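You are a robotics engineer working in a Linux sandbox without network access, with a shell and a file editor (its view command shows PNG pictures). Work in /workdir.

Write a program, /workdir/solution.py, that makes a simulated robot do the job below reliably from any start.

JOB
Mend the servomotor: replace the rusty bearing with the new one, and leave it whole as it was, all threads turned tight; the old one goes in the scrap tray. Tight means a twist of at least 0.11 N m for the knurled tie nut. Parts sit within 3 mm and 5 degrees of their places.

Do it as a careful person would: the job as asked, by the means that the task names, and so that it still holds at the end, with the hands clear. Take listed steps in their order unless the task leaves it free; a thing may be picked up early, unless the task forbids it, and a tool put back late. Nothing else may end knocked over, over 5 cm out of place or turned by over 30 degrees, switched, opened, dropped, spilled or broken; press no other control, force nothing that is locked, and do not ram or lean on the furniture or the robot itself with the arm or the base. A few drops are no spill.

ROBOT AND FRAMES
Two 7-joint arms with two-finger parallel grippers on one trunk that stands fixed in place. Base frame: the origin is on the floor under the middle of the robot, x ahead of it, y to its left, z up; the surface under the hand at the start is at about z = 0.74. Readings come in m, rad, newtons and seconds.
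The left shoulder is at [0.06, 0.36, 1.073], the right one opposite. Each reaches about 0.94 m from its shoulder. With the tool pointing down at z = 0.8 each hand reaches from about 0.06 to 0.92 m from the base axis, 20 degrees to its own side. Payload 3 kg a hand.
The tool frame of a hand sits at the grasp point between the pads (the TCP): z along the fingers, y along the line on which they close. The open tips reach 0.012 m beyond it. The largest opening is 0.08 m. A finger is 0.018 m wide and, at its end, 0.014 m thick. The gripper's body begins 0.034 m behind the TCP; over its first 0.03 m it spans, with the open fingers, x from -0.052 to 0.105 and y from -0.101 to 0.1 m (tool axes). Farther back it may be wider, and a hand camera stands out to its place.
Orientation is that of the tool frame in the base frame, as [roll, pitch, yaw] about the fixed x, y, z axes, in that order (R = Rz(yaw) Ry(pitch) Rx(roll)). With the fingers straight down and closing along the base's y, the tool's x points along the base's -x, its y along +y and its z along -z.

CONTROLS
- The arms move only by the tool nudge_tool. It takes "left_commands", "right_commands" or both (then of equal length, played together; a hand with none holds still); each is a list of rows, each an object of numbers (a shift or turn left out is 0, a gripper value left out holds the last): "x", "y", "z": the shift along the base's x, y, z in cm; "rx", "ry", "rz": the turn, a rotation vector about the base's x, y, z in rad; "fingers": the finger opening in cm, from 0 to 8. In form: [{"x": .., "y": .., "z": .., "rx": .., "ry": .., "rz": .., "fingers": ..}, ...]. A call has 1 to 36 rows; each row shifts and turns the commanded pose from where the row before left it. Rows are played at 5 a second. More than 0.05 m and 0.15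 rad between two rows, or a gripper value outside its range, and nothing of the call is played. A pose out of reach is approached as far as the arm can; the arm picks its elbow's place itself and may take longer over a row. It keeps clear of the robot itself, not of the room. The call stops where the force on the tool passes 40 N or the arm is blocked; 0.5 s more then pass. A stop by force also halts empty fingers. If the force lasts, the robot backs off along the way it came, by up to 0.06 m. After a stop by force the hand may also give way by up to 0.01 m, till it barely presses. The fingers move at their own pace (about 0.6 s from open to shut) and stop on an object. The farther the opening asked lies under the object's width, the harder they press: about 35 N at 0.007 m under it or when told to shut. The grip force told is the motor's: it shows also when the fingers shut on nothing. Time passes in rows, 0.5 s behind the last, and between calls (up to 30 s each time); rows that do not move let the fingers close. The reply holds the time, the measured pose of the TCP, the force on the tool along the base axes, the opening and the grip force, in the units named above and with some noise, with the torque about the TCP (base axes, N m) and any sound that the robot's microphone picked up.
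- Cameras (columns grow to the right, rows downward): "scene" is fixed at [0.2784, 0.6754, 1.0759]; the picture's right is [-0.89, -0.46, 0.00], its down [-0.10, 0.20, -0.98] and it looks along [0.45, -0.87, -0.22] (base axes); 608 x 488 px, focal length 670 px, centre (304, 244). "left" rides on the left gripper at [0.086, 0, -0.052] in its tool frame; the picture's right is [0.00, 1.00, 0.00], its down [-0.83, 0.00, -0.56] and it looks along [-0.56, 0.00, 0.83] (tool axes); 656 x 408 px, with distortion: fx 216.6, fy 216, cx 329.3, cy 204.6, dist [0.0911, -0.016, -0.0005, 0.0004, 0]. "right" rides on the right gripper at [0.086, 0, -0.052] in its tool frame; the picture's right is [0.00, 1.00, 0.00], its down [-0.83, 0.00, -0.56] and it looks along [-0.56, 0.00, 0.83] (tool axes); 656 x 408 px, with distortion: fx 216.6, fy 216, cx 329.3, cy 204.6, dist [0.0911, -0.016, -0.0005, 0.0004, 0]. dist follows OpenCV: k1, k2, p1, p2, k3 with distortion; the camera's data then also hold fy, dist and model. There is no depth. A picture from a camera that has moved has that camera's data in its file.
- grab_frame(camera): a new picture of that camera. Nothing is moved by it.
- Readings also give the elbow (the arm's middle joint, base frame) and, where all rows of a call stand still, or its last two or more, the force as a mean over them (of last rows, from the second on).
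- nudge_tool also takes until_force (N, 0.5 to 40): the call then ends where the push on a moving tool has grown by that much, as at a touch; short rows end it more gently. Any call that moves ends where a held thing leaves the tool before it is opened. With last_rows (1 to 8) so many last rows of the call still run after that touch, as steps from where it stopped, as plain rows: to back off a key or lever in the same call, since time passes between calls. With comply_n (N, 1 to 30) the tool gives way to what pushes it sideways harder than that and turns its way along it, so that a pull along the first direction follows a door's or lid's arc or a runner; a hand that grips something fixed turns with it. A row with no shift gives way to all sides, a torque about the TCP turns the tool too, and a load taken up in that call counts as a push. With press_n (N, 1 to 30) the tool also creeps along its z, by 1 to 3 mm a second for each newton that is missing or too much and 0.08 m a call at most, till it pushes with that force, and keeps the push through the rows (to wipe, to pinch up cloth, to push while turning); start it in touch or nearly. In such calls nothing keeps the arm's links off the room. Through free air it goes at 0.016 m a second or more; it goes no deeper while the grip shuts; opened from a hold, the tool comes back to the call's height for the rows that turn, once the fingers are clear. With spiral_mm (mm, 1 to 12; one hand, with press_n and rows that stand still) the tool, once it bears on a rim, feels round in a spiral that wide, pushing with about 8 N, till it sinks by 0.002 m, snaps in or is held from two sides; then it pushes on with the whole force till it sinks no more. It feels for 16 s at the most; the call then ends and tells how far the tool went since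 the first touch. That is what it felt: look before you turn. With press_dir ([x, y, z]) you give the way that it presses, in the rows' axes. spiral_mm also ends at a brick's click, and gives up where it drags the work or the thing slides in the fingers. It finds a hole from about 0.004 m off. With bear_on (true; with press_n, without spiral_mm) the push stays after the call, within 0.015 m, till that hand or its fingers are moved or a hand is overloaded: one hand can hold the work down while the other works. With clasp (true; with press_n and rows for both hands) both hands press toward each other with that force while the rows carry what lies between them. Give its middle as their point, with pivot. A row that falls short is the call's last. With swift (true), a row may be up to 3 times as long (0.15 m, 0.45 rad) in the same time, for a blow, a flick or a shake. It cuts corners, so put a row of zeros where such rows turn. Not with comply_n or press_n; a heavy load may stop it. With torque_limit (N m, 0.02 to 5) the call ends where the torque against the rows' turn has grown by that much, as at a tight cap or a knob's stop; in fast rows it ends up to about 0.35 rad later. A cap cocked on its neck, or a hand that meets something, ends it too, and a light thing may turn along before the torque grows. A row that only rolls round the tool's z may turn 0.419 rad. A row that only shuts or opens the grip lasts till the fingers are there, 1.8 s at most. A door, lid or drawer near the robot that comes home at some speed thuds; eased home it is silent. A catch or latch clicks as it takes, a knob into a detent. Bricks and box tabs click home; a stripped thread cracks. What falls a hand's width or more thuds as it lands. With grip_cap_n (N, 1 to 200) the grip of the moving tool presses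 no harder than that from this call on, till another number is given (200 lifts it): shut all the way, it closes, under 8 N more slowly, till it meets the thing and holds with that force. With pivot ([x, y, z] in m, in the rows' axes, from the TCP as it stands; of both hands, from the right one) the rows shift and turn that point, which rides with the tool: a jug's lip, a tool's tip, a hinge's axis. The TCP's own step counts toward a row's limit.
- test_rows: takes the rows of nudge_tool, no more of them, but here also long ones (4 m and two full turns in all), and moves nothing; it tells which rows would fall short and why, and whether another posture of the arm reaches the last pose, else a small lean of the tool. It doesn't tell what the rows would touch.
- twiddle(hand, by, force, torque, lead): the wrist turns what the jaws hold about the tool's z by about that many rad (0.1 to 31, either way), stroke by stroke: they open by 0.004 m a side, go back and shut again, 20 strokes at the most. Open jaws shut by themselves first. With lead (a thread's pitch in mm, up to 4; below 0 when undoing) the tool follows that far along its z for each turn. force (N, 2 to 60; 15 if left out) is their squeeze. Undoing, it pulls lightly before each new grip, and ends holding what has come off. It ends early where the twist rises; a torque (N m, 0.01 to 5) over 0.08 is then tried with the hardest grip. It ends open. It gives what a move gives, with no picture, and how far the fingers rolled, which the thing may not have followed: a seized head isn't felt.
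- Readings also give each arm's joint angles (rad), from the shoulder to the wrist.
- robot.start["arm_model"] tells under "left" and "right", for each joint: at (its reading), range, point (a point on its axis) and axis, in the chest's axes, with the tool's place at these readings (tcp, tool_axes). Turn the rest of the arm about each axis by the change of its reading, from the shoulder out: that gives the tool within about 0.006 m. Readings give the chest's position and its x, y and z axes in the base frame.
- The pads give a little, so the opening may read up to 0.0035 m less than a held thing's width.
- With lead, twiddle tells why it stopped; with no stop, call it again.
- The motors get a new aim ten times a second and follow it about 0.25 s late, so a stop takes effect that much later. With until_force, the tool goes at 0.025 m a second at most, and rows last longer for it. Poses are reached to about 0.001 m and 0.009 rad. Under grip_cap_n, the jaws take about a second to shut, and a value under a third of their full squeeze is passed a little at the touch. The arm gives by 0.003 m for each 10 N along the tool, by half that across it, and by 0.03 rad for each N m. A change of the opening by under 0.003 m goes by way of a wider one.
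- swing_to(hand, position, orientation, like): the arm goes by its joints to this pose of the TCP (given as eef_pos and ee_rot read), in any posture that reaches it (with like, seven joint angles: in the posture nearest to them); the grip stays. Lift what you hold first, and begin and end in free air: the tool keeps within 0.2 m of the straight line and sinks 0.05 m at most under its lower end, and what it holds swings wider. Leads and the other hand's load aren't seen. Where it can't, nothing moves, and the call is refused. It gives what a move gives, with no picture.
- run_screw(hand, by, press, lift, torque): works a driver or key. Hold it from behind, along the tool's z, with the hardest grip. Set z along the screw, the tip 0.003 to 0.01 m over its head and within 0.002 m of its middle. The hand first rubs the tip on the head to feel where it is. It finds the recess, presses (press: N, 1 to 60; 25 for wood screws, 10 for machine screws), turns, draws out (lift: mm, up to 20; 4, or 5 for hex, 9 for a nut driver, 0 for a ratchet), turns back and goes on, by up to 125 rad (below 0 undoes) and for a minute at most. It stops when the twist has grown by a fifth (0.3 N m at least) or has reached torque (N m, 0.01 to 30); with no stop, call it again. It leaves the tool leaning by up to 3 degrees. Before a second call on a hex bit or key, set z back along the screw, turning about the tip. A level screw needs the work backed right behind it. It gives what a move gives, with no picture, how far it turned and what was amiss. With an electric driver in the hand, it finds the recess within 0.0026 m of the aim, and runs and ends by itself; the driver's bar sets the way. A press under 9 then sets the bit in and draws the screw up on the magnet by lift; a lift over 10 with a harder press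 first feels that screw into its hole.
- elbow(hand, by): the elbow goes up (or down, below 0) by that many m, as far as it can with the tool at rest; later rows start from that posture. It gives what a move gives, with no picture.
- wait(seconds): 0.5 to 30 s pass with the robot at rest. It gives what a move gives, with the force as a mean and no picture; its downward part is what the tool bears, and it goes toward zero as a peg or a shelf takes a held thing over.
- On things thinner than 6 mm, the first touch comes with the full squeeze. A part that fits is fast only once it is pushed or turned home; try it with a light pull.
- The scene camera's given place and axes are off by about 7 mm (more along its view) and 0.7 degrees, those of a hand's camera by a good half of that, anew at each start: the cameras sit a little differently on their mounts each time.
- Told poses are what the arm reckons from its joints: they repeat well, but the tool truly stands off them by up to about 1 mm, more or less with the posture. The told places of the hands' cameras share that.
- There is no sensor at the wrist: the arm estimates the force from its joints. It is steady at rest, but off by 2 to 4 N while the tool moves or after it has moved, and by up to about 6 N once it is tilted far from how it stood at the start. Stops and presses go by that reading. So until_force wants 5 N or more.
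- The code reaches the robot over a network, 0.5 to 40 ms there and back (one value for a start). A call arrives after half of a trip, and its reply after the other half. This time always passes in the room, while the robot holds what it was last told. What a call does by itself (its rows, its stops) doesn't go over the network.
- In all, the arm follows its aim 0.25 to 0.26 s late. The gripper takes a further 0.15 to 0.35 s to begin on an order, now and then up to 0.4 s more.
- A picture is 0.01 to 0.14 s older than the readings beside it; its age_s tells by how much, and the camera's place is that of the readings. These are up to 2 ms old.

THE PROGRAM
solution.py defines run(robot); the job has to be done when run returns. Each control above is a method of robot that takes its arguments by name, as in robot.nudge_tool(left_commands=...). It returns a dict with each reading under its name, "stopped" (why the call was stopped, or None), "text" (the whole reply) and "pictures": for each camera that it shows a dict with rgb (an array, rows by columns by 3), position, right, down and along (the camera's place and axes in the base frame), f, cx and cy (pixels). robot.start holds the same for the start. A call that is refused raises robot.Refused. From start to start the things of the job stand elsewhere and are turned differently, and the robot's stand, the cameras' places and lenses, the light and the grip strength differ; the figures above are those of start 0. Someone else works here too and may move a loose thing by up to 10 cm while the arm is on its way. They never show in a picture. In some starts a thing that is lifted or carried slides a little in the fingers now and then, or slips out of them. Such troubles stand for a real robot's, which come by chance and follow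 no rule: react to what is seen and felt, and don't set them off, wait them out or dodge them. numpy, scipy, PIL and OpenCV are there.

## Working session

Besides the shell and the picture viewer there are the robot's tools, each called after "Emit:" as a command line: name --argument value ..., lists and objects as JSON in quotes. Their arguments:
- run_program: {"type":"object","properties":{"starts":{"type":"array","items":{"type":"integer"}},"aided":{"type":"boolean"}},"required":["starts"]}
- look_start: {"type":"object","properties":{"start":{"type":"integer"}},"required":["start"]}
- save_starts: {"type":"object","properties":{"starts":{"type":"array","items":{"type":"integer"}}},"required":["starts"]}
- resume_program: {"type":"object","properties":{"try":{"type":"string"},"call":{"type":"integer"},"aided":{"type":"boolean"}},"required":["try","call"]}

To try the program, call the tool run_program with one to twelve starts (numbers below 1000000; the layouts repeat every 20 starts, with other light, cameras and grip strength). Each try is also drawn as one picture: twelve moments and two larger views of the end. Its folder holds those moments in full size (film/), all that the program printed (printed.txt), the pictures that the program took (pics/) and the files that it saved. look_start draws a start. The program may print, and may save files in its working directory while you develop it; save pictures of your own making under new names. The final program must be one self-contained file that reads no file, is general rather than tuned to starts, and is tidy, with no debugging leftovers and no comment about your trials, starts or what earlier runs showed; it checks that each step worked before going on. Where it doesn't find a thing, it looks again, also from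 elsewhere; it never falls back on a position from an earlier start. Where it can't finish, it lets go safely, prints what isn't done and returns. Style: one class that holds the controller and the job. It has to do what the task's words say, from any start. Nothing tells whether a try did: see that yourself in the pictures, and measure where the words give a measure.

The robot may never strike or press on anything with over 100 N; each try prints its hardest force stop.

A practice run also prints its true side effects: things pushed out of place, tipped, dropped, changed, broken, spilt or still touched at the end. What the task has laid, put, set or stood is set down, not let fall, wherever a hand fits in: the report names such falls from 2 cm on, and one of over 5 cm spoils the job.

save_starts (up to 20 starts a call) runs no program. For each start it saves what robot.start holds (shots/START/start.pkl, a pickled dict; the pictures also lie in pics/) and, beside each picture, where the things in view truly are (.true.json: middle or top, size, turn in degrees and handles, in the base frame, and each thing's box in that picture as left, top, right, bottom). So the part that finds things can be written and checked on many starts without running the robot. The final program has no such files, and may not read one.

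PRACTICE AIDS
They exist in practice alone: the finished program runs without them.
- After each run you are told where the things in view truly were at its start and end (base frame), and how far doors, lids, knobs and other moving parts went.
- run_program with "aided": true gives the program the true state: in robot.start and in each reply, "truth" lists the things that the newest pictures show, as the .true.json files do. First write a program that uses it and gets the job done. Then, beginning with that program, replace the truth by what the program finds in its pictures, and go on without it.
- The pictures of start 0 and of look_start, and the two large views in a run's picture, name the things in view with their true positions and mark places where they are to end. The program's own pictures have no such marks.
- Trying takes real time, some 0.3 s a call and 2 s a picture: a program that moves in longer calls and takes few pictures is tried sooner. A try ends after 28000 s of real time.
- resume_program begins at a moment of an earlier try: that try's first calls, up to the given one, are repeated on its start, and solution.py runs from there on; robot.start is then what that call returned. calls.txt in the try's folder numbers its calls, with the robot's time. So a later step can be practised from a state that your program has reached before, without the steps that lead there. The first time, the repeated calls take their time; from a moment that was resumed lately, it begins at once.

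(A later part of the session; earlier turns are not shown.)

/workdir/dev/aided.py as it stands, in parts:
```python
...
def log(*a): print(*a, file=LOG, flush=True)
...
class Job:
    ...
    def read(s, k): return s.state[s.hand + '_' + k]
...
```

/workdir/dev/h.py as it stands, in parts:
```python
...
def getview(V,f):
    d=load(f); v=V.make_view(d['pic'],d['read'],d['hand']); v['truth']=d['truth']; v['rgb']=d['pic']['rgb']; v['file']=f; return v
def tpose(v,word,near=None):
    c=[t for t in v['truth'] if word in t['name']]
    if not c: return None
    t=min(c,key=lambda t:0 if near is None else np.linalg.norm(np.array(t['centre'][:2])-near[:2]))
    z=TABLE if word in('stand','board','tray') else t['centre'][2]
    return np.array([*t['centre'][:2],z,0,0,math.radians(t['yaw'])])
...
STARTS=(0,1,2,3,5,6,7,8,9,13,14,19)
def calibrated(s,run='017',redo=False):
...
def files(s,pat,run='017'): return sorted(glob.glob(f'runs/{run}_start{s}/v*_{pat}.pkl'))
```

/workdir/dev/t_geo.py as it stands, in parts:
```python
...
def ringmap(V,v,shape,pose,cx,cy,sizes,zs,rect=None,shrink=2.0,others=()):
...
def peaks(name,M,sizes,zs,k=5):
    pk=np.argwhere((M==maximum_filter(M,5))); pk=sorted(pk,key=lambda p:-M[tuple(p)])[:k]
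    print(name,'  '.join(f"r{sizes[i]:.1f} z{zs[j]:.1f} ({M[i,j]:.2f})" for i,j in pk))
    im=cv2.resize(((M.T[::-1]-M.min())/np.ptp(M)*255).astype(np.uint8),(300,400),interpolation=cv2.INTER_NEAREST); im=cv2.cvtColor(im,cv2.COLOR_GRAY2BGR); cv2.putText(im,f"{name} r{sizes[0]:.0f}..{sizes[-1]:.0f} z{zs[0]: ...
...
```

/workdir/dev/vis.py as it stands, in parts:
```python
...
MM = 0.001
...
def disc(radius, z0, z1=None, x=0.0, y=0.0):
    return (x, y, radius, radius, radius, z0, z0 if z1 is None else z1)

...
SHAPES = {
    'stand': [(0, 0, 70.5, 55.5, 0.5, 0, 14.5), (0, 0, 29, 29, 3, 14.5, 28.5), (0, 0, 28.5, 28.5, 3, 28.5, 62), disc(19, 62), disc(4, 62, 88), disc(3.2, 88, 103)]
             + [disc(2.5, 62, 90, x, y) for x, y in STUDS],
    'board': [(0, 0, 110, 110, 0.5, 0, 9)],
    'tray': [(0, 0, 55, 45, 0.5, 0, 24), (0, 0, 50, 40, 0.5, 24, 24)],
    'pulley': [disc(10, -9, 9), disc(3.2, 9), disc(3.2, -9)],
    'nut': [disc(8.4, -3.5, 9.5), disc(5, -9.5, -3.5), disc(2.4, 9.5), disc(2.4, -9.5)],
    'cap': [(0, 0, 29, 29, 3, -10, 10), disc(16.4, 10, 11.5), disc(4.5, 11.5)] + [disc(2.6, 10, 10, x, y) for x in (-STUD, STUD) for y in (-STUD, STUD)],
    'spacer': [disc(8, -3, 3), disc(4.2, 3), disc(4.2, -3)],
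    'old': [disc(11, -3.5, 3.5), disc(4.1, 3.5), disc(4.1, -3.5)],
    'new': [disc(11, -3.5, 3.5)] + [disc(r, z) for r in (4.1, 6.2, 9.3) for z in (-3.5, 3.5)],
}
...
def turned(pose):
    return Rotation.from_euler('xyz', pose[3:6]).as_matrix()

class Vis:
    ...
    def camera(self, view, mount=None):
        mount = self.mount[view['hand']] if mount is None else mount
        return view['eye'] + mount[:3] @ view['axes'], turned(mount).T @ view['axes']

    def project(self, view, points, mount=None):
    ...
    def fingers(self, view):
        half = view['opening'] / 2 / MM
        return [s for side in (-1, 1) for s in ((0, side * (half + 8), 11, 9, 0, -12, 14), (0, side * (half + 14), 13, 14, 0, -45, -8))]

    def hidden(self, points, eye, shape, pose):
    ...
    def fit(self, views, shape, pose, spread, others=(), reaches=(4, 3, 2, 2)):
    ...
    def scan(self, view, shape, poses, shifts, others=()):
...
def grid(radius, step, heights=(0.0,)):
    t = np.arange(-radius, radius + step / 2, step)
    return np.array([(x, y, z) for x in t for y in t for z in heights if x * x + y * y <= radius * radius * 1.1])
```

View /tmp/v/a.png

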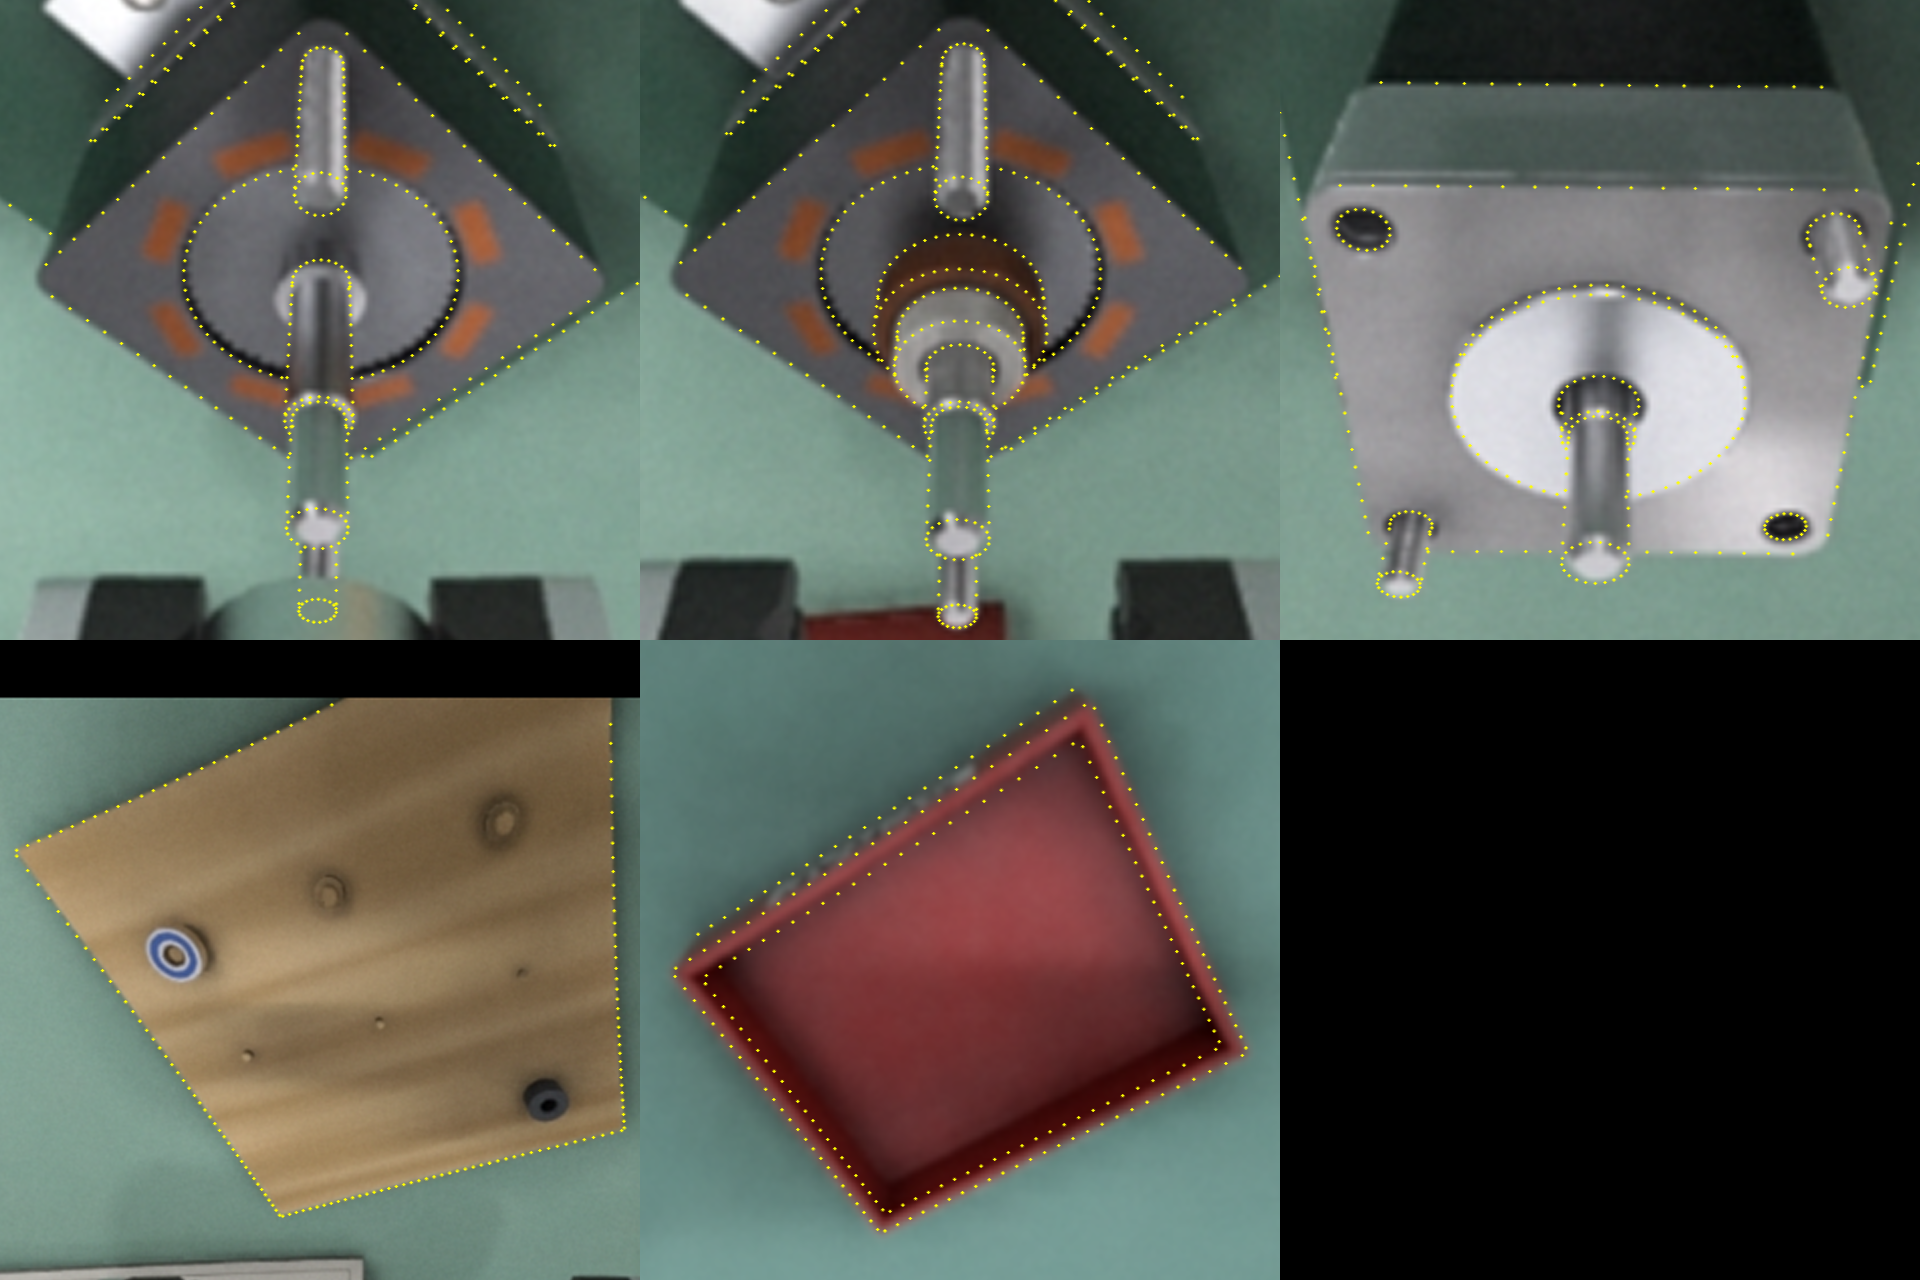

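```bash
cd /workdir; python - <<'E'
s=open('dev/vis.py').read()
s=s.replace("(0, 0, 28.5, 28.5, 3, 28.5, 62), disc(19, 62), disc(4, 62, 88), disc(3.2, 88, 103)]","(0, 0, 28.8, 28.8, 3, 28.5, 62), disc(20, 62), disc(6, 62, 66), disc(4, 66, 87.5), disc(3.2, 87.5, 102), disc(2.3, 103)]")
s=s.replace("disc(16.4, 10, 11.5), disc(4.5, 11.5)]","disc(16.6, 10, 11.5), disc(5.2, 11.5)]").replace("(0, 0, 50, 40, 0.5, 24, 24)","(0, 0, 52, 42, 0.5, 24, 24)").replace("(4.1, 6.2, 9.3)","(4.1, 6.2, 9)")
open('dev/vis.py','w').write(s)
E
cat > dev/t_col.py <<'E'
from t_geo import *
acc={};cnt={};S={};A=np.arange
def add(k,V,v,pose,cx,cy,sz,zs,rect=None):
    acc[k]=acc.get(k,0)+ringmap(V,v,None,pose,cx,cy,sz,zs,rect); cnt[k]=cnt.get(k,0)+1; S[k]=(sz,zs)
C={}; fix={}
def col(V,v,P):
    px=V.project(v,P).astype(np.float32); ok=np.all((px>2)&(px<(653,405)),1)&~V.hidden(P,V.camera(v)[0],V.fingers(v),v['tool'])
    if ok.mean()<.7: return None
    return np.median(cv2.remap(v['image'],px[ok][None],None,cv2.INTER_LINEAR)[0],0)
def ring(c,r,z):
    a=np.linspace(0,6.28,24); return np.c_[c[0]+r*np.cos(a),c[1]+r*np.sin(a),0*a+z]
def chroma(c): c=c+8; return np.array([np.log(c[0]/c[1]),np.log(c[2]/c[1]),np.log(c.mean())])
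for s in STARTS:
    V=calibrated(s,redo=True); ref={}
    v=getview(V,files(s,'board')[0]); b,q=V.fit([v],SHAPES['board'],tpose(v,'board'),[.002,.002,0,0,0,.03])
    for k,sh,uv in (('socket',[disc(9.5,9,21),disc(4,21)],(-70,73)),('peg',[disc(6,9,15),disc(3.8,15,21)],(0,-61)),('peg2',[disc(6,9,15),disc(3.8,15,21)],(-70,-61)),('new',[(0,0,a,b_,r,z0+18.5,z1+18.5) for _,_,a,b_,r,z0,z1 in SHAPES['new']],(70,-61))):
        p=b.copy(); p[:3]+=turned(b)@np.array([*uv,0])*MM; p,_=V.scan(v,sh,[p],grid(.006,.0005)); p,q=V.fit([v],sh,p,[.003,.003,0,0,0,0]); fix.setdefault(k,[]).append((p[:3]-b[:3])@turned(b)/MM)
        if k in('socket','peg'): add(k,V,v,p,0,0,A(2,13,.25),A(7,26,.5))
    for f in [files(s,'survey')[2],files(s,'tray')[0]]+files(s,'board')+files(s,'held_new')+files(s,'held_capb')+files(s,'held_spacerb')+files(s,'put_cap')+files(s,'put_spacer')+files(s,'put_old')+files(s,'lost*b')[:1]+files(s,'cal')[::5]:
        v=getview(V,f)
        if v['hand'] not in ref:
            im=v['image'][40:260,100:550].reshape(-1,3); g=im[(im[:,1]>im[:,0]*1.08)]; ref[v['hand']]=chroma(np.median(g,0)); C.setdefault('ref',[]).append(ref[v['hand']])
        for t in v['truth']:
            if 'size' not in t or abs(t['centre'][2]-v['tool'][2])<0.03: continue
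            n=t['name']; top=t['foot_top_z'][1]
            for w,k,r,z in (('stand','plate',.05,.7545),('stand','mat',.11,.74),('board','wood',.09,.749),('tray','tray',.025,.744),('pulley','pulley',.007,top),('nut','nut',.0055,top),('cap','cap',.022,top-.0015),('spacer','spacer',.006,top),('rusty','old',.0075,top),('new b','new',.0076,top)):
                if w in n and (k not in('old','spacer') or top<.77):
                    c=col(V,v,ring(t['centre'],r,z))
                    if c is not None: C.setdefault(k,[]).append(chroma(c)-ref[v['hand']])
for k in acc: peaks(k,acc[k]/cnt[k],*S[k],6)
for k in fix: print(k,np.median(fix[k],0),np.std(fix[k],0))
for k in C: a=np.array(C[k]); print('%-7s'%k,len(a),'med',np.median(a,0),'5%',np.percentile(a,5,0),'95%',np.percentile(a,95,0))
E
python dev/t_col.py; grep -h 'spacer' runs/017_start9/log.txt | grep ' T ' | tail -3
```

```text
socket r4.0 z21.0 (0.73)  r11.0 z12.0 (0.60)  r10.2 z21.5 (0.59)  r9.0 z7.0 (0.56)  r2.0 z16.5 (0.56)  r6.5 z25.5 (0.56)
peg r3.0 z11.5 (0.38)  r9.5 z7.0 (0.27)  r6.0 z9.0 (0.24)  r7.5 z22.5 (0.24)
socket [-69.58  69.7    0.  ] [0.25 0.17 0.  ]
peg [  0.3  -59.05   0.  ] [1.86 0.89 0.  ]
peg2 [-68.84 -60.79   0.  ] [2.34 1.46 0.  ]
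new [ 69.91 -60.07   0.  ] [0.34 0.14 0.  ]
ref     24 med [-0.22 -0.1   4.92] 5% [-0.28 -0.14  4.77] 95% [-0.19 -0.06  5.07]
plate   56 med [-0.02 -0.04 -0.46] 5% [-0.15 -0.08 -0.67] 95% [ 0.16 -0.01 -0.32]
mat     50 med [0.01 0.   0.03] 5% [-0.01 -0.02 -0.12] 95% [0.03 0.01 0.17]
new     59 med [ 0.1   0.35 -0.21] 5% [-0.01  0.23 -0.42] 95% [0.19 0.49 0.04]
cap     58 med [0.26 0.1  0.03] 5% [ 0.22  0.07 -0.11] 95% [0.35 0.11 0.34]
nut     160 med [ 0.4  -0.58 -0.04] 5% [ 0.36 -0.65 -0.5 ] 95% [ 0.43 -0.46  0.11]
pulley  84 med [ 1.32 -0.01 -0.5 ] 5% [ 1.16 -0.07 -0.96] 95% [ 1.46  0.03 -0.31]
wood    70 med [ 0.39 -0.21 -0.11] 5% [ 0.33 -0.26 -0.3 ] 95% [ 0.41 -0.14  0.12]
tray    66 med [ 1.13  0.06 -0.38] 5% [ 0.97  0.03 -0.7 ] 95% [ 1.19  0.07 -0.23]
spacer  25 med [0.24 0.07 0.12] 5% [ 0.22  0.06 -0.08] 95% [0.25 0.08 0.36]
old     17 med [ 0.54 -0.09 -0.98] 5% [ 0.5  -0.13 -1.11] 95% [ 0.68 -0.06 -0.47]
      T preload spacer [0.522, 0.323, 0.782] -155.0 1 [0.779, 0.785]
      T preload spacer [0.523, 0.323, 0.752] -155.0 0 [0.749, 0.755]
      T preload spacer [0.6, 0.367, 0.752] -157.0 0 [0.749, 0.755]
```

```bash
cd /workdir && ls . dev runs | head -120 && cat dev/aided.py
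```

```text
.:
dev
pics
runs
shots
solution.py
start0

dev:
aided.py
base.py
c1.py
e1.py
e10.py
e11.py
e12.py
e2.py
e3.py
e4.py
e5.py
e6.py
e7.py
e8.py
e9.py
geo.py
h.py
mont.py
t1.py
t_cal.py
t_col.py
t_geo.py
t_geo2.py
vis.py

runs:
002_start3
003_start3
004_start3
005_start3
006_start3
007_start3
008_start3
009_start3
010_start3
011_start3
012_start3
013_start3
014_start0
014_start1
014_start2
014_start4
014_start5
014_start6
014_start7
014_start8
015_start4
015_start8
016_start3
016_start8
017_start0
017_start1
017_start13
017_start14
017_start19
017_start2
017_start3
017_start5
017_start6
017_start7
017_start8
017_start9
import math, pickle
import cv2, numpy as np
from scipy.spatial.transform import Rotation

UP = np.array([0.0, 0.0, 1.0])
TRAVEL = 0.885
LOG = open('log.txt', 'w')
def log(*a): print(*a, file=LOG, flush=True)
def say(*a): print(*a); log('##', *a)
def wrap(a, c=0.0, per=2*math.pi): return c + (a - c + per/2) % per - per/2
def attitude(yaw, pitch=0.0):
    return Rotation.from_euler('z', yaw).as_matrix() @ np.diag([-1., 1, -1]) @ Rotation.from_euler('y', pitch).as_matrix()
NAMES = dict(pulley='belt pulley', nut='knurled tie nut', cap='motor front cap', spacer='spacer', old='rusty', new='new bearing')
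# height, grip height over the foot, opening, width
PART = dict(pulley=(.018, .015, .034, .019), nut=(.019, .017, .024, .016), cap=(.0215, .018, .08, .0577),
            spacer=(.006, .0135, .03, .0146), old=(.007, .0115, .036, .0205), new=(.007, .009, .036, .0205))

class Job:
    def __init__(s, robot):
        s.robot = robot; s.state = robot.start; s.hand = 'left'; s.n = 0; s.known = {}
        s.aim = {}
        for h in ('left', 'right'):
            s.hand = h; s.sync()
        s.note(robot.start)
    def note(s, r):
        for t in r.get('truth') or []:
            pass
    def read(s, k): return s.state[s.hand + '_' + k]
    def pose(s): return np.array(s.read('eef_pos')), Rotation.from_euler('xyz', s.read('ee_rot')).as_matrix()
    def sync(s):
        p, R = s.pose()
        near = s.read('joint angles')[6]*(1 if s.hand == 'left' else -1)
        yaw = wrap(math.atan2(-R[0, 1], R[1, 1]), near)
        s.aim[s.hand] = [p, yaw, math.atan2(R[2, 0], -R[2, 2]), R]
    def call(s, name, tag='', **k):
        s.state = getattr(s.robot, name)(**k)
        L = s.state; p, R = s.pose()
        extra = [l[:170] for l in L['text'].split('\n') if not l.startswith(('left', 'right', 'chest', 'time', 'truth', 'stop'))]
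        log(f"{name[:5]} {tag} { {a:b for a,b in k.items() if 'commands' not in a} } t={L['time']} p={(p*1000).round(1)} e={((p-s.aim[s.hand][0])*1000).round(1)} yaw={math.degrees(math.atan2(-R[0,1],R[1,1])):.1f} tilt={np.degrees(R[:2,2]).round(1)} F={s.read('force')} Mz={s.read('moment')[2]} w={s.read('grip_width')} g={s.read('grasp_force')} q7={s.read('joint angles')[6]} {str(L['stopped'] or '')[:130]} {extra or ''}")
        return L
    def rows(s, rows, tag='', **k): return s.call('nudge_tool', tag, **{s.hand + '_commands': rows}, **k)
    def move(s, p=None, yaw=None, pitch=0.0, opening=None, pace=0.04, rest=0, tag='', turn=None, **k):
        if Rotation.from_matrix(s.pose()[1] @ s.aim[s.hand][3].T).magnitude() > 0.02:
            keep = s.aim[s.hand][:2]; s.sync(); log('   resync', np.degrees(keep[1] - s.aim[s.hand][1]))
            if p is None: p = keep[0]
            if yaw is None: yaw = keep[1]
        if np.linalg.norm(s.pose()[0] - s.aim[s.hand][0]) > 0.002:
            log('   repos', ((s.pose()[0] - s.aim[s.hand][0])*1000).round(1))
            if p is None: p = s.aim[s.hand][0]
            s.aim[s.hand][0] = s.pose()[0]
        p0, y0, q0, R0 = s.aim[s.hand]
        p = p0 if p is None else np.array(p, float); yaw = y0 if yaw is None else yaw
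        skew = Rotation.from_matrix(R0 @ attitude(y0, q0).T).as_rotvec()
        roll = np.linalg.norm(p - p0) < 0.004 and pitch == q0 == 0 and np.linalg.norm(skew) < 1e-4 and np.allclose(p[:2], p0[:2])
        n = max(1, math.ceil(max(np.linalg.norm(p - p0)/pace, (math.hypot(yaw - y0, pitch - q0) + np.linalg.norm(skew))/(turn or (0.41 if roll else 0.14)))))
        rows = []; R = R0
        for i in range(1, n + 1):
            Rn = Rotation.from_rotvec(skew*(1 - i/n)).as_matrix() @ attitude(y0 + (yaw - y0)*i/n, q0 + (pitch - q0)*i/n)
            rows.append(dict(zip(('x', 'y', 'z', 'rx', 'ry', 'rz'), [*(100*(p - p0)/n), *Rotation.from_matrix(Rn @ R.T).as_rotvec()]))); R = Rn
        if opening is not None: rows[0]['fingers'] = 100*opening
        rows += [{'z': 0}]*rest
        s.aim[s.hand] = [p, yaw, pitch, R]
        for i in range(0, len(rows), 36):
            s.rows(rows[i:i + 36], tag, **k)
            if s.state['stopped'] or 'press_n' in k:
                s.aim[s.hand][0] = s.pose()[0] if 'until_force' not in k and 'press_n' not in k else np.r_[p[:2], s.pose()[0][2]]
            if s.state['stopped']:
                if 'until_force' not in k:
                    if 'torque_limit' not in k: say('STOP', tag, s.state['stopped'][:100])
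                    s.aim[s.hand][1] = y0 + s.read('joint angles')[6]*0; s.sync()
                return False
        return True
    def height(s, z, **k): return s.move(np.r_[s.aim[s.hand][0][:2], z], **k)
    def grip(s, opening, **k): s.rows([{'fingers': 100*opening}], 'grip', **k); return s.read('grip_width')
    def look(s, tag, cam=None):
        cam = cam or s.hand
        r = s.robot.grab_frame(camera=cam); pic = dict(r['pictures'][cam])
        pic['png'] = cv2.imencode('.png', pic.pop('rgb'))[1]
        s.truth = [t for t in r.get('truth') or [] if 'centre' in t]
        pickle.dump(dict(pic=pic, hand=cam, read={k: v for k, v in s.state.items() if k not in ('pictures', 'truth')}, truth=s.truth), open(f'v{s.n:02d}_{tag}.pkl', 'wb'))
        log(f'LOOK v{s.n:02d}_{tag}'); s.n += 1
        for t in s.truth:
            if 'yaw' not in t or 'leaflet' in t['name']: continue
            key = t['name']
            if 'nut' not in key:
                old = s.known.get(key)
                if old and any(w in key for w in ('stand', 'board', 'tray')) and np.linalg.norm(np.subtract(old['centre'], t['centre'])) > 0.004: say('MOVED', tag, key, old['centre'], t['centre'], old['yaw'], t['yaw'])
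                s.known[key] = t
                if old == t or old and all(old[k] == t[k] for k in ('centre', 'yaw', 'tilt')): continue
            elif 'nut' not in tag: continue
            log('      T', key, t['centre'], t['yaw'], t['tilt'], t['foot_top_z'])
        if cam == s.hand: s.trim()
    def trim(s):
        e = s.pose()[0] - s.aim[s.hand][0]
        s.aim[s.hand][0] = s.aim[s.hand][0] + e*(1 if np.linalg.norm(e) > 0.0015 else 0.5)
    def thing(s, word, near=None):
        c = [t for t in s.truth if word in t['name']] or [t for k, t in s.known.items() if word in k]
        return min(c, key=lambda t: 0 if near is None else np.linalg.norm(np.array(t['centre'][:2]) - near[:2]))
    def frame(s, word):
        t = s.thing(word); return np.array([*t['centre'][:2], math.radians(t['yaw'])])
    def at(s, word, u, v, z):
        x, y, a = s.frame(word)
        return np.array([x + u*math.cos(a) - v*math.sin(a), y + u*math.sin(a) + v*math.cos(a), z])
    def travel(s, p, yaw, opening=None):
        if s.aim[s.hand][0][2] < TRAVEL - 0.002: s.height(TRAVEL)
        s.move(np.r_[p[:2], max(TRAVEL, p[2])], yaw, opening=opening, rest=2 if p[2] >= TRAVEL else 0)
        if p[2] < TRAVEL: s.move(p, rest=2)
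    def easy(s, yaw, per=math.pi): return wrap(yaw, -0.5 if s.hand == 'left' else 0.5, per)

    def pick(s, kind, where, yaw, tag, touch=False):
        h, g, opening, width = PART[kind]
        for attempt in range(3):
            s.travel(where + UP*(g + 0.035), yaw, opening)
            s.look('pick_' + tag)
            t = s.thing(NAMES[kind], where); seen = np.array([*t['centre'][:2], t['foot_top_z'][0]])
            if t['tilt'] > 15 and t['tilt'] < 165: say('TILTED', tag, t); raise RuntimeError('tilted')
            if np.linalg.norm(seen - where) < 0.006: break
            say('ELSEWHERE', tag, where.round(3), seen); where = seen
        s.move(seen + UP*(g + 0.022), pace=0.02)
        if touch:
            s.grip(0.0195)
            s.height(seen[2] + g + 0.004, pace=0.01)
            s.height(seen[2] + g - 0.005, pace=0.0015, until_force=6, tag='feel')
            z = s.pose()[0][2]; say('feel', round(z, 4))
            s.height(z + 0.0006, rest=1)
        elif not s.height(seen[2] + g, pace=0.005, until_force=10, tag='down'): say('BUMP', tag, s.pose()[0])
        w = s.grip(0, grip_cap_n=200)
        s.offset = s.pose()[0][2] - seen[2]
        if abs(w - width) > 0.002: say('WIDTH', tag, w)
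        if abs(w - width) > 0.004: raise RuntimeError('width')
    def lift(s, kind, tag):
        z = s.aim[s.hand][0][2]
        s.height(z + 0.012, pace=0.004, tag='lift')
        s.height(max(z + 0.02, min(z + 0.05, TRAVEL - 0.01)), pace=0.012, tag='lift')
        s.height(TRAVEL, rest=1)
        s.look('held_' + tag)
    def holds(s, kind): return abs(s.read('grip_width') - PART[kind][3]) < 0.003
    def bring(s, kind, target, yaw, tag):
        for attempt in range(3):
            s.travel(target() + UP*(s.offset + (0.012 if target()[2] > 0.8 else 0.03)), yaw())
            before = target(); s.look('over_' + tag)
            if not s.holds(kind): return False
            if np.linalg.norm(target() - before) < 0.004: break
        t = s.thing(NAMES[kind], s.pose()[0]); off = np.array([*t['centre'][:2], t['foot_top_z'][0]]) - s.pose()[0]
        log('   inhand', (off*1000).round(1), 'was', round(s.offset*1000, 1), 'tilt', t['tilt'])
        if np.linalg.norm(off + UP*s.offset) > 0.002 or t['tilt'] > 4: say('SLID', tag, (off*1000).round(1), round(s.offset*1000, 1), t['tilt'])
        s.offset = -off[2]; side = np.r_[off[:2], 0] if np.linalg.norm(off[:2]) > 0.0016 else 0
        s.move(target() - side + UP*(s.offset + 0.005), yaw(), pace=0.01)
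        return True
    def let_go(s, kind, tag):
        s.grip(PART[kind][2]); s.height(s.aim[s.hand][0][2] + 0.035, pace=0.015, rest=1); s.look('put_' + tag)
    def regain(s, kind, tag):
        say('LOST', tag, s.state['time'])
        p = s.aim[s.hand][0]
        s.move([0.55, np.clip(p[1], -0.1, 0.2), 1.0], 0.0, opening=0.08, rest=2); s.look('lost_' + tag); s.look('lostscene_' + tag, 'scene'); s.look('lost_' + tag)
        c = [t for t in s.truth if NAMES[kind] in t['name']]
        say('  lies', [(t['centre'], t['tilt']) for t in c])
        if kind == 'nut': c = [t for t in c if all(np.linalg.norm(np.array(t['centre'][:2]) - q[:2]) > 0.005 for k, q in s.nuts.items() if k != tag[:4])]
        if not c: raise RuntimeError('gone')
        s.pick(kind, np.array([*c[0]['centre'][:2], c[0]['foot_top_z'][0]]), s.easy(math.radians(c[0]['yaw']), math.pi/2), tag); s.lift(kind, tag)
    def park(s, kind, target, yaw, tag):
        while not s.bring(kind, target, yaw, tag): s.regain(kind, tag)
        s.height(target()[2] + s.offset - 0.004, pace=0.002, until_force=6, tag='setdown')
        log('   setdown', round((s.pose()[0][2] - s.offset - target()[2])*1000, 1))
        s.let_go(kind, tag)
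    def slip_on(s, kind, target, seat, yaw, tag, force=7):
        while not s.bring(kind, target, yaw, tag): s.regain(kind, tag)
        for attempt in range(3):
            s.height(seat + s.offset - 0.005, pace=0.003, until_force=7, tag='on')
            left = s.pose()[0][2] - s.offset - seat
            (say if left > 0.001 else log)(' on', tag, round(left*1000, 1))
            if left < force: break
            s.look('stuck_' + tag)
            s.move(press_n=8, spiral_mm=3, rest=2, tag='spiral'); s.aim[s.hand][0] = s.pose()[0]

    def span(s):
        lo, hi = -3.648, 2.077
        yaw = s.aim[s.hand][1] - s.read('joint angles')[6]
        return yaw + lo + 0.42, yaw + hi - 0.42
    def undo(s, k):
        a = math.radians(135 + 180*k); tag = f'nut{k}'
        stud = lambda z: s.at('stand', 0.0332*math.cos(a), 0.0332*math.sin(a), z)
        s.travel(stud(0.876), 0.0, 0.024); s.look('pick_' + tag)
        t = s.thing('nut', stud(0)); xy = np.array(t['centre'][:2]); lo, hi = s.span()
        s.move(np.r_[xy, 0.876]); s.move(yaw=lo, rest=1); s.look('pick_' + tag)
        s.move(np.r_[xy, 0.86]); 
        if not s.height(0.8425, pace=0.005, until_force=10): say('BUMP', tag)
        done = 0
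        for i in range(14):
            s.grip(0, grip_cap_n=200)
            if i == 0 == k: say('grip', s.read('grasp_force'))
            s.move(s.aim[s.hand][0] + UP*0.0006, hi, tag='undo'); done += hi - lo
            if i < 2: s.look('turned_' + tag)
            if done > 43:
                z = s.aim[s.hand][0][2]
                if s.height(z + 0.008, pace=0.002, until_force=7, tag='pull'): break
                s.height(z)
            s.grip(0.024); s.trim(); s.move(yaw=lo, tag='back'); s.trim(); s.move(np.r_[xy, 0.8425], tag='centre')
        else: raise RuntimeError('nut stuck')
        (say if i != 8 else log)(tag, 'off after', i + 1); s.offset = 0.843 - 0.827
        s.height(TRAVEL, pace=0.02); s.move(yaw=0.0, rest=1); s.look('held_' + tag)
    def moment(s, n=4):
        out = []
        for i in range(n): s.call('wait', seconds=0.5); out.append(s.read('moment')[2])
        return np.mean(out)
    def screw(s, k):
        a = math.radians(135 + 180*k); tag = f'nut{k}'
        stud = lambda z=0.831: s.at('stand', 0.0332*math.cos(a), 0.0332*math.sin(a), z)
        s.travel(stud(TRAVEL), 0.0); lo, hi = s.span(); s.move(yaw=hi)
        s.slip_on('nut', stud, 0.827, lambda: hi, tag + 'b', force=0.002)
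        xy = s.aim[s.hand][0][:2].copy()
        ys = []
        for i in range(9):
            if i: s.grip(0, grip_cap_n=14)
            if i < 2: s.move(yaw=lo, press_n=4, grip_cap_n=14, tag='start')
            else: s.move(s.aim[s.hand][0] - UP*0.0006, lo, tag='run')
            if i in (1, 8): s.look('turned_' + tag)
            ys.append(min([t for t in s.state['truth'] if 'nut' in t['name']] or [dict(centre=[0, 0], yaw=0)], key=lambda t: np.linalg.norm(np.array(t['centre'][:2]) - xy))['yaw'])
            s.grip(0.024); s.trim(); s.move(yaw=hi if i < 8 else -0.5, tag='back'); s.trim(); s.move(np.r_[xy, 0.8425], tag='centre')
        s.grip(0, grip_cap_n=200)
        r = s.call('twiddle', hand='left', by=9.0, force=30, torque=0.12, lead=0.8); s.look('tight_' + tag); y0 = s.thing('nut', stud())['yaw']
        s.sync(); s.grip(0.024); s.move(np.r_[xy, 0.8425], 0.5); s.grip(0, grip_cap_n=30); s.move(yaw=-1.0, tag='tight'); s.grip(0.024, grip_cap_n=200); s.look('tight_' + tag)
        log('yaws', ys)
        say(' tight', 'rose' in str(r['stopped']), r.get('fingers rolled'), ys[-3:], y0, s.thing('nut', stud())['yaw'], s.thing('stand')['yaw'])
        s.height(0.878, pace=0.015, rest=1); s.look('put_' + tag)

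    def run(s):
        s.hand = 'right'; s.move([0.45, -0.42, 1.05], 0.0)
        s.hand = 'left'; s.move([0.53, 0.08, 1.03], 0.0, rest=2); s.look('survey', 'scene'); s.look('survey', 'right'); s.look('survey')
        for hand, sign in (('left', 1), ('right', -1)):
            s.hand = hand
            if hand == 'right': s.move(s.at('tray', 0, 0, 0.93), 0.0, rest=2); s.look('tray')
            for z, yaw, pitch in ((0.93, 0.0, 0), (0.875, 1.0, 0), (0.875, -0.5, 0), (0.875, -2.0, 0), (0.92, -3.0, 0)):
                s.move(s.at('stand', 0, 0, z), yaw*sign, pitch, rest=2); s.look('cal')
            s.move(s.at('stand', 0, 0, 0.89), 0.0, opening=0 if hand == 'left' else None)
            if hand == 'left':
                s.height(0.866); s.grip(0); s.height(0.852, pace=0.0015, until_force=6); say('touch', s.pose()[0][2]); s.height(0.89)
                s.move(s.at('board', 0, 0, 0.91), 0.0, opening=0.08, rest=2); s.look('board')
            else: s.move([0.45, -0.42, 1.0], 0.0)
        s.hand = 'left'
        diag = lambda: s.easy(s.frame('stand')[2] + math.radians(135))
        square = lambda: s.easy(s.frame('stand')[2], math.pi/2)
        along = lambda: s.easy(s.frame('board')[2], math.pi/2)
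        wide = lambda: wrap(s.frame('board')[2] + math.pi/2, 0, math.pi)
        spot = dict(pulley=(0.035, -0.03), nut0=(-0.035, -0.025), nut1=(-0.035, 0.03), cap=(0.045, 0.055), spacer=(0.0, -0.09))
        on_board = lambda k: lambda: s.at('board', *spot[k], 0.749)
        axis = lambda z: lambda: s.at('stand', 0, 0, z)
        s.nuts = {f'nut{k}': s.at('stand', 0.0332*math.cos(math.radians(135 + 180*k)), 0.0332*math.sin(math.radians(135 + 180*k)), 0) for k in (0, 1)}
        s.pick('pulley', axis(0.828)(), diag(), 'pulley'); s.lift('pulley', 'pulley'); s.park('pulley', on_board('pulley'), wide, 'pulley')
        for k in (0, 1):
            s.undo(k); s.park('nut', on_board(f'nut{k}'), wide, f'nut{k}'); s.nuts[f'nut{k}'] = on_board(f'nut{k}')()
        s.pick('cap', axis(0.802)(), square(), 'cap'); s.lift('cap', 'cap'); s.park('cap', on_board('cap'), wide, 'cap')
        s.pick('spacer', axis(0.813)(), diag(), 'spacer', touch=True); s.lift('spacer', 'spacer'); s.park('spacer', on_board('spacer'), wide, 'spacer')
        s.travel(np.array([0.5, 0.35, 0.98]), 0.0); s.hand = 'right'
        s.pick('old', axis(0.806)(), diag(), 'old'); s.lift('old', 'old'); s.park('old', lambda: s.at('tray', 0, 0, 0.744), lambda: s.easy(s.frame('tray')[2] + math.pi/2), 'old')
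        s.travel(np.array([0.45, -0.42, 1.0]), 0.0); s.hand = 'left'
        s.pick('new', s.at('board', 0.07, -0.0608, 0.755), wide(), 'new'); s.lift('new', 'new'); s.slip_on('new', axis(0.844), 0.806, diag, 'new', 0.006); s.let_go('new', 'new')
        s.pick('spacer', on_board('spacer')(), wide(), 'spacerb'); s.lift('spacer', 'spacerb'); s.slip_on('spacer', axis(0.844), 0.813, diag, 'spacerb', 0.006); s.let_go('spacer', 'spacerb')
        s.pick('cap', on_board('cap')(), s.easy(s.frame('cap')[2], math.pi/2), 'capb'); s.lift('cap', 'capb'); s.slip_on('cap', axis(0.844), 0.802, square, 'capb', 0.003); s.let_go('cap', 'capb')
        for k in (0, 1):
            s.pick('nut', on_board(f'nut{k}')(), wide(), f'nut{k}b'); s.lift('nut', f'nut{k}b'); s.screw(k)
            s.nuts[f'nut{k}'] = s.pose()[0]
        s.pick('pulley', on_board('pulley')(), wide(), 'pulleyb'); s.lift('pulley', 'pulleyb'); s.slip_on('pulley', axis(0.844), 0.828, diag, 'pulleyb', 0.011)
        s.look('on_pulley')
        s.height(0.828 + s.offset - 0.008, pace=0.002, until_force=18, tag='press'); s.look('pressed_pulley')
        say(' pressed', round(1000*(s.pose()[0][2] - s.offset - 0.828), 1), s.thing('pulley')['foot_top_z'], [l for l in s.state['text'].split('\n') if 'heard' in l])
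        s.let_go('pulley', 'pulleyb'); s.grip(0); s.height(0.864); s.height(0.85, pace=0.0015, until_force=20, tag='press'); s.height(0.89, opening=0.08, rest=1); s.look('end')
        s.travel(np.array([0.5, 0.3, 1.0]), 0.0)
        say('done', s.state['time'])

def run(robot):
    try: Job(robot).run()
    except RuntimeError as e: say('FAILED', e)
```

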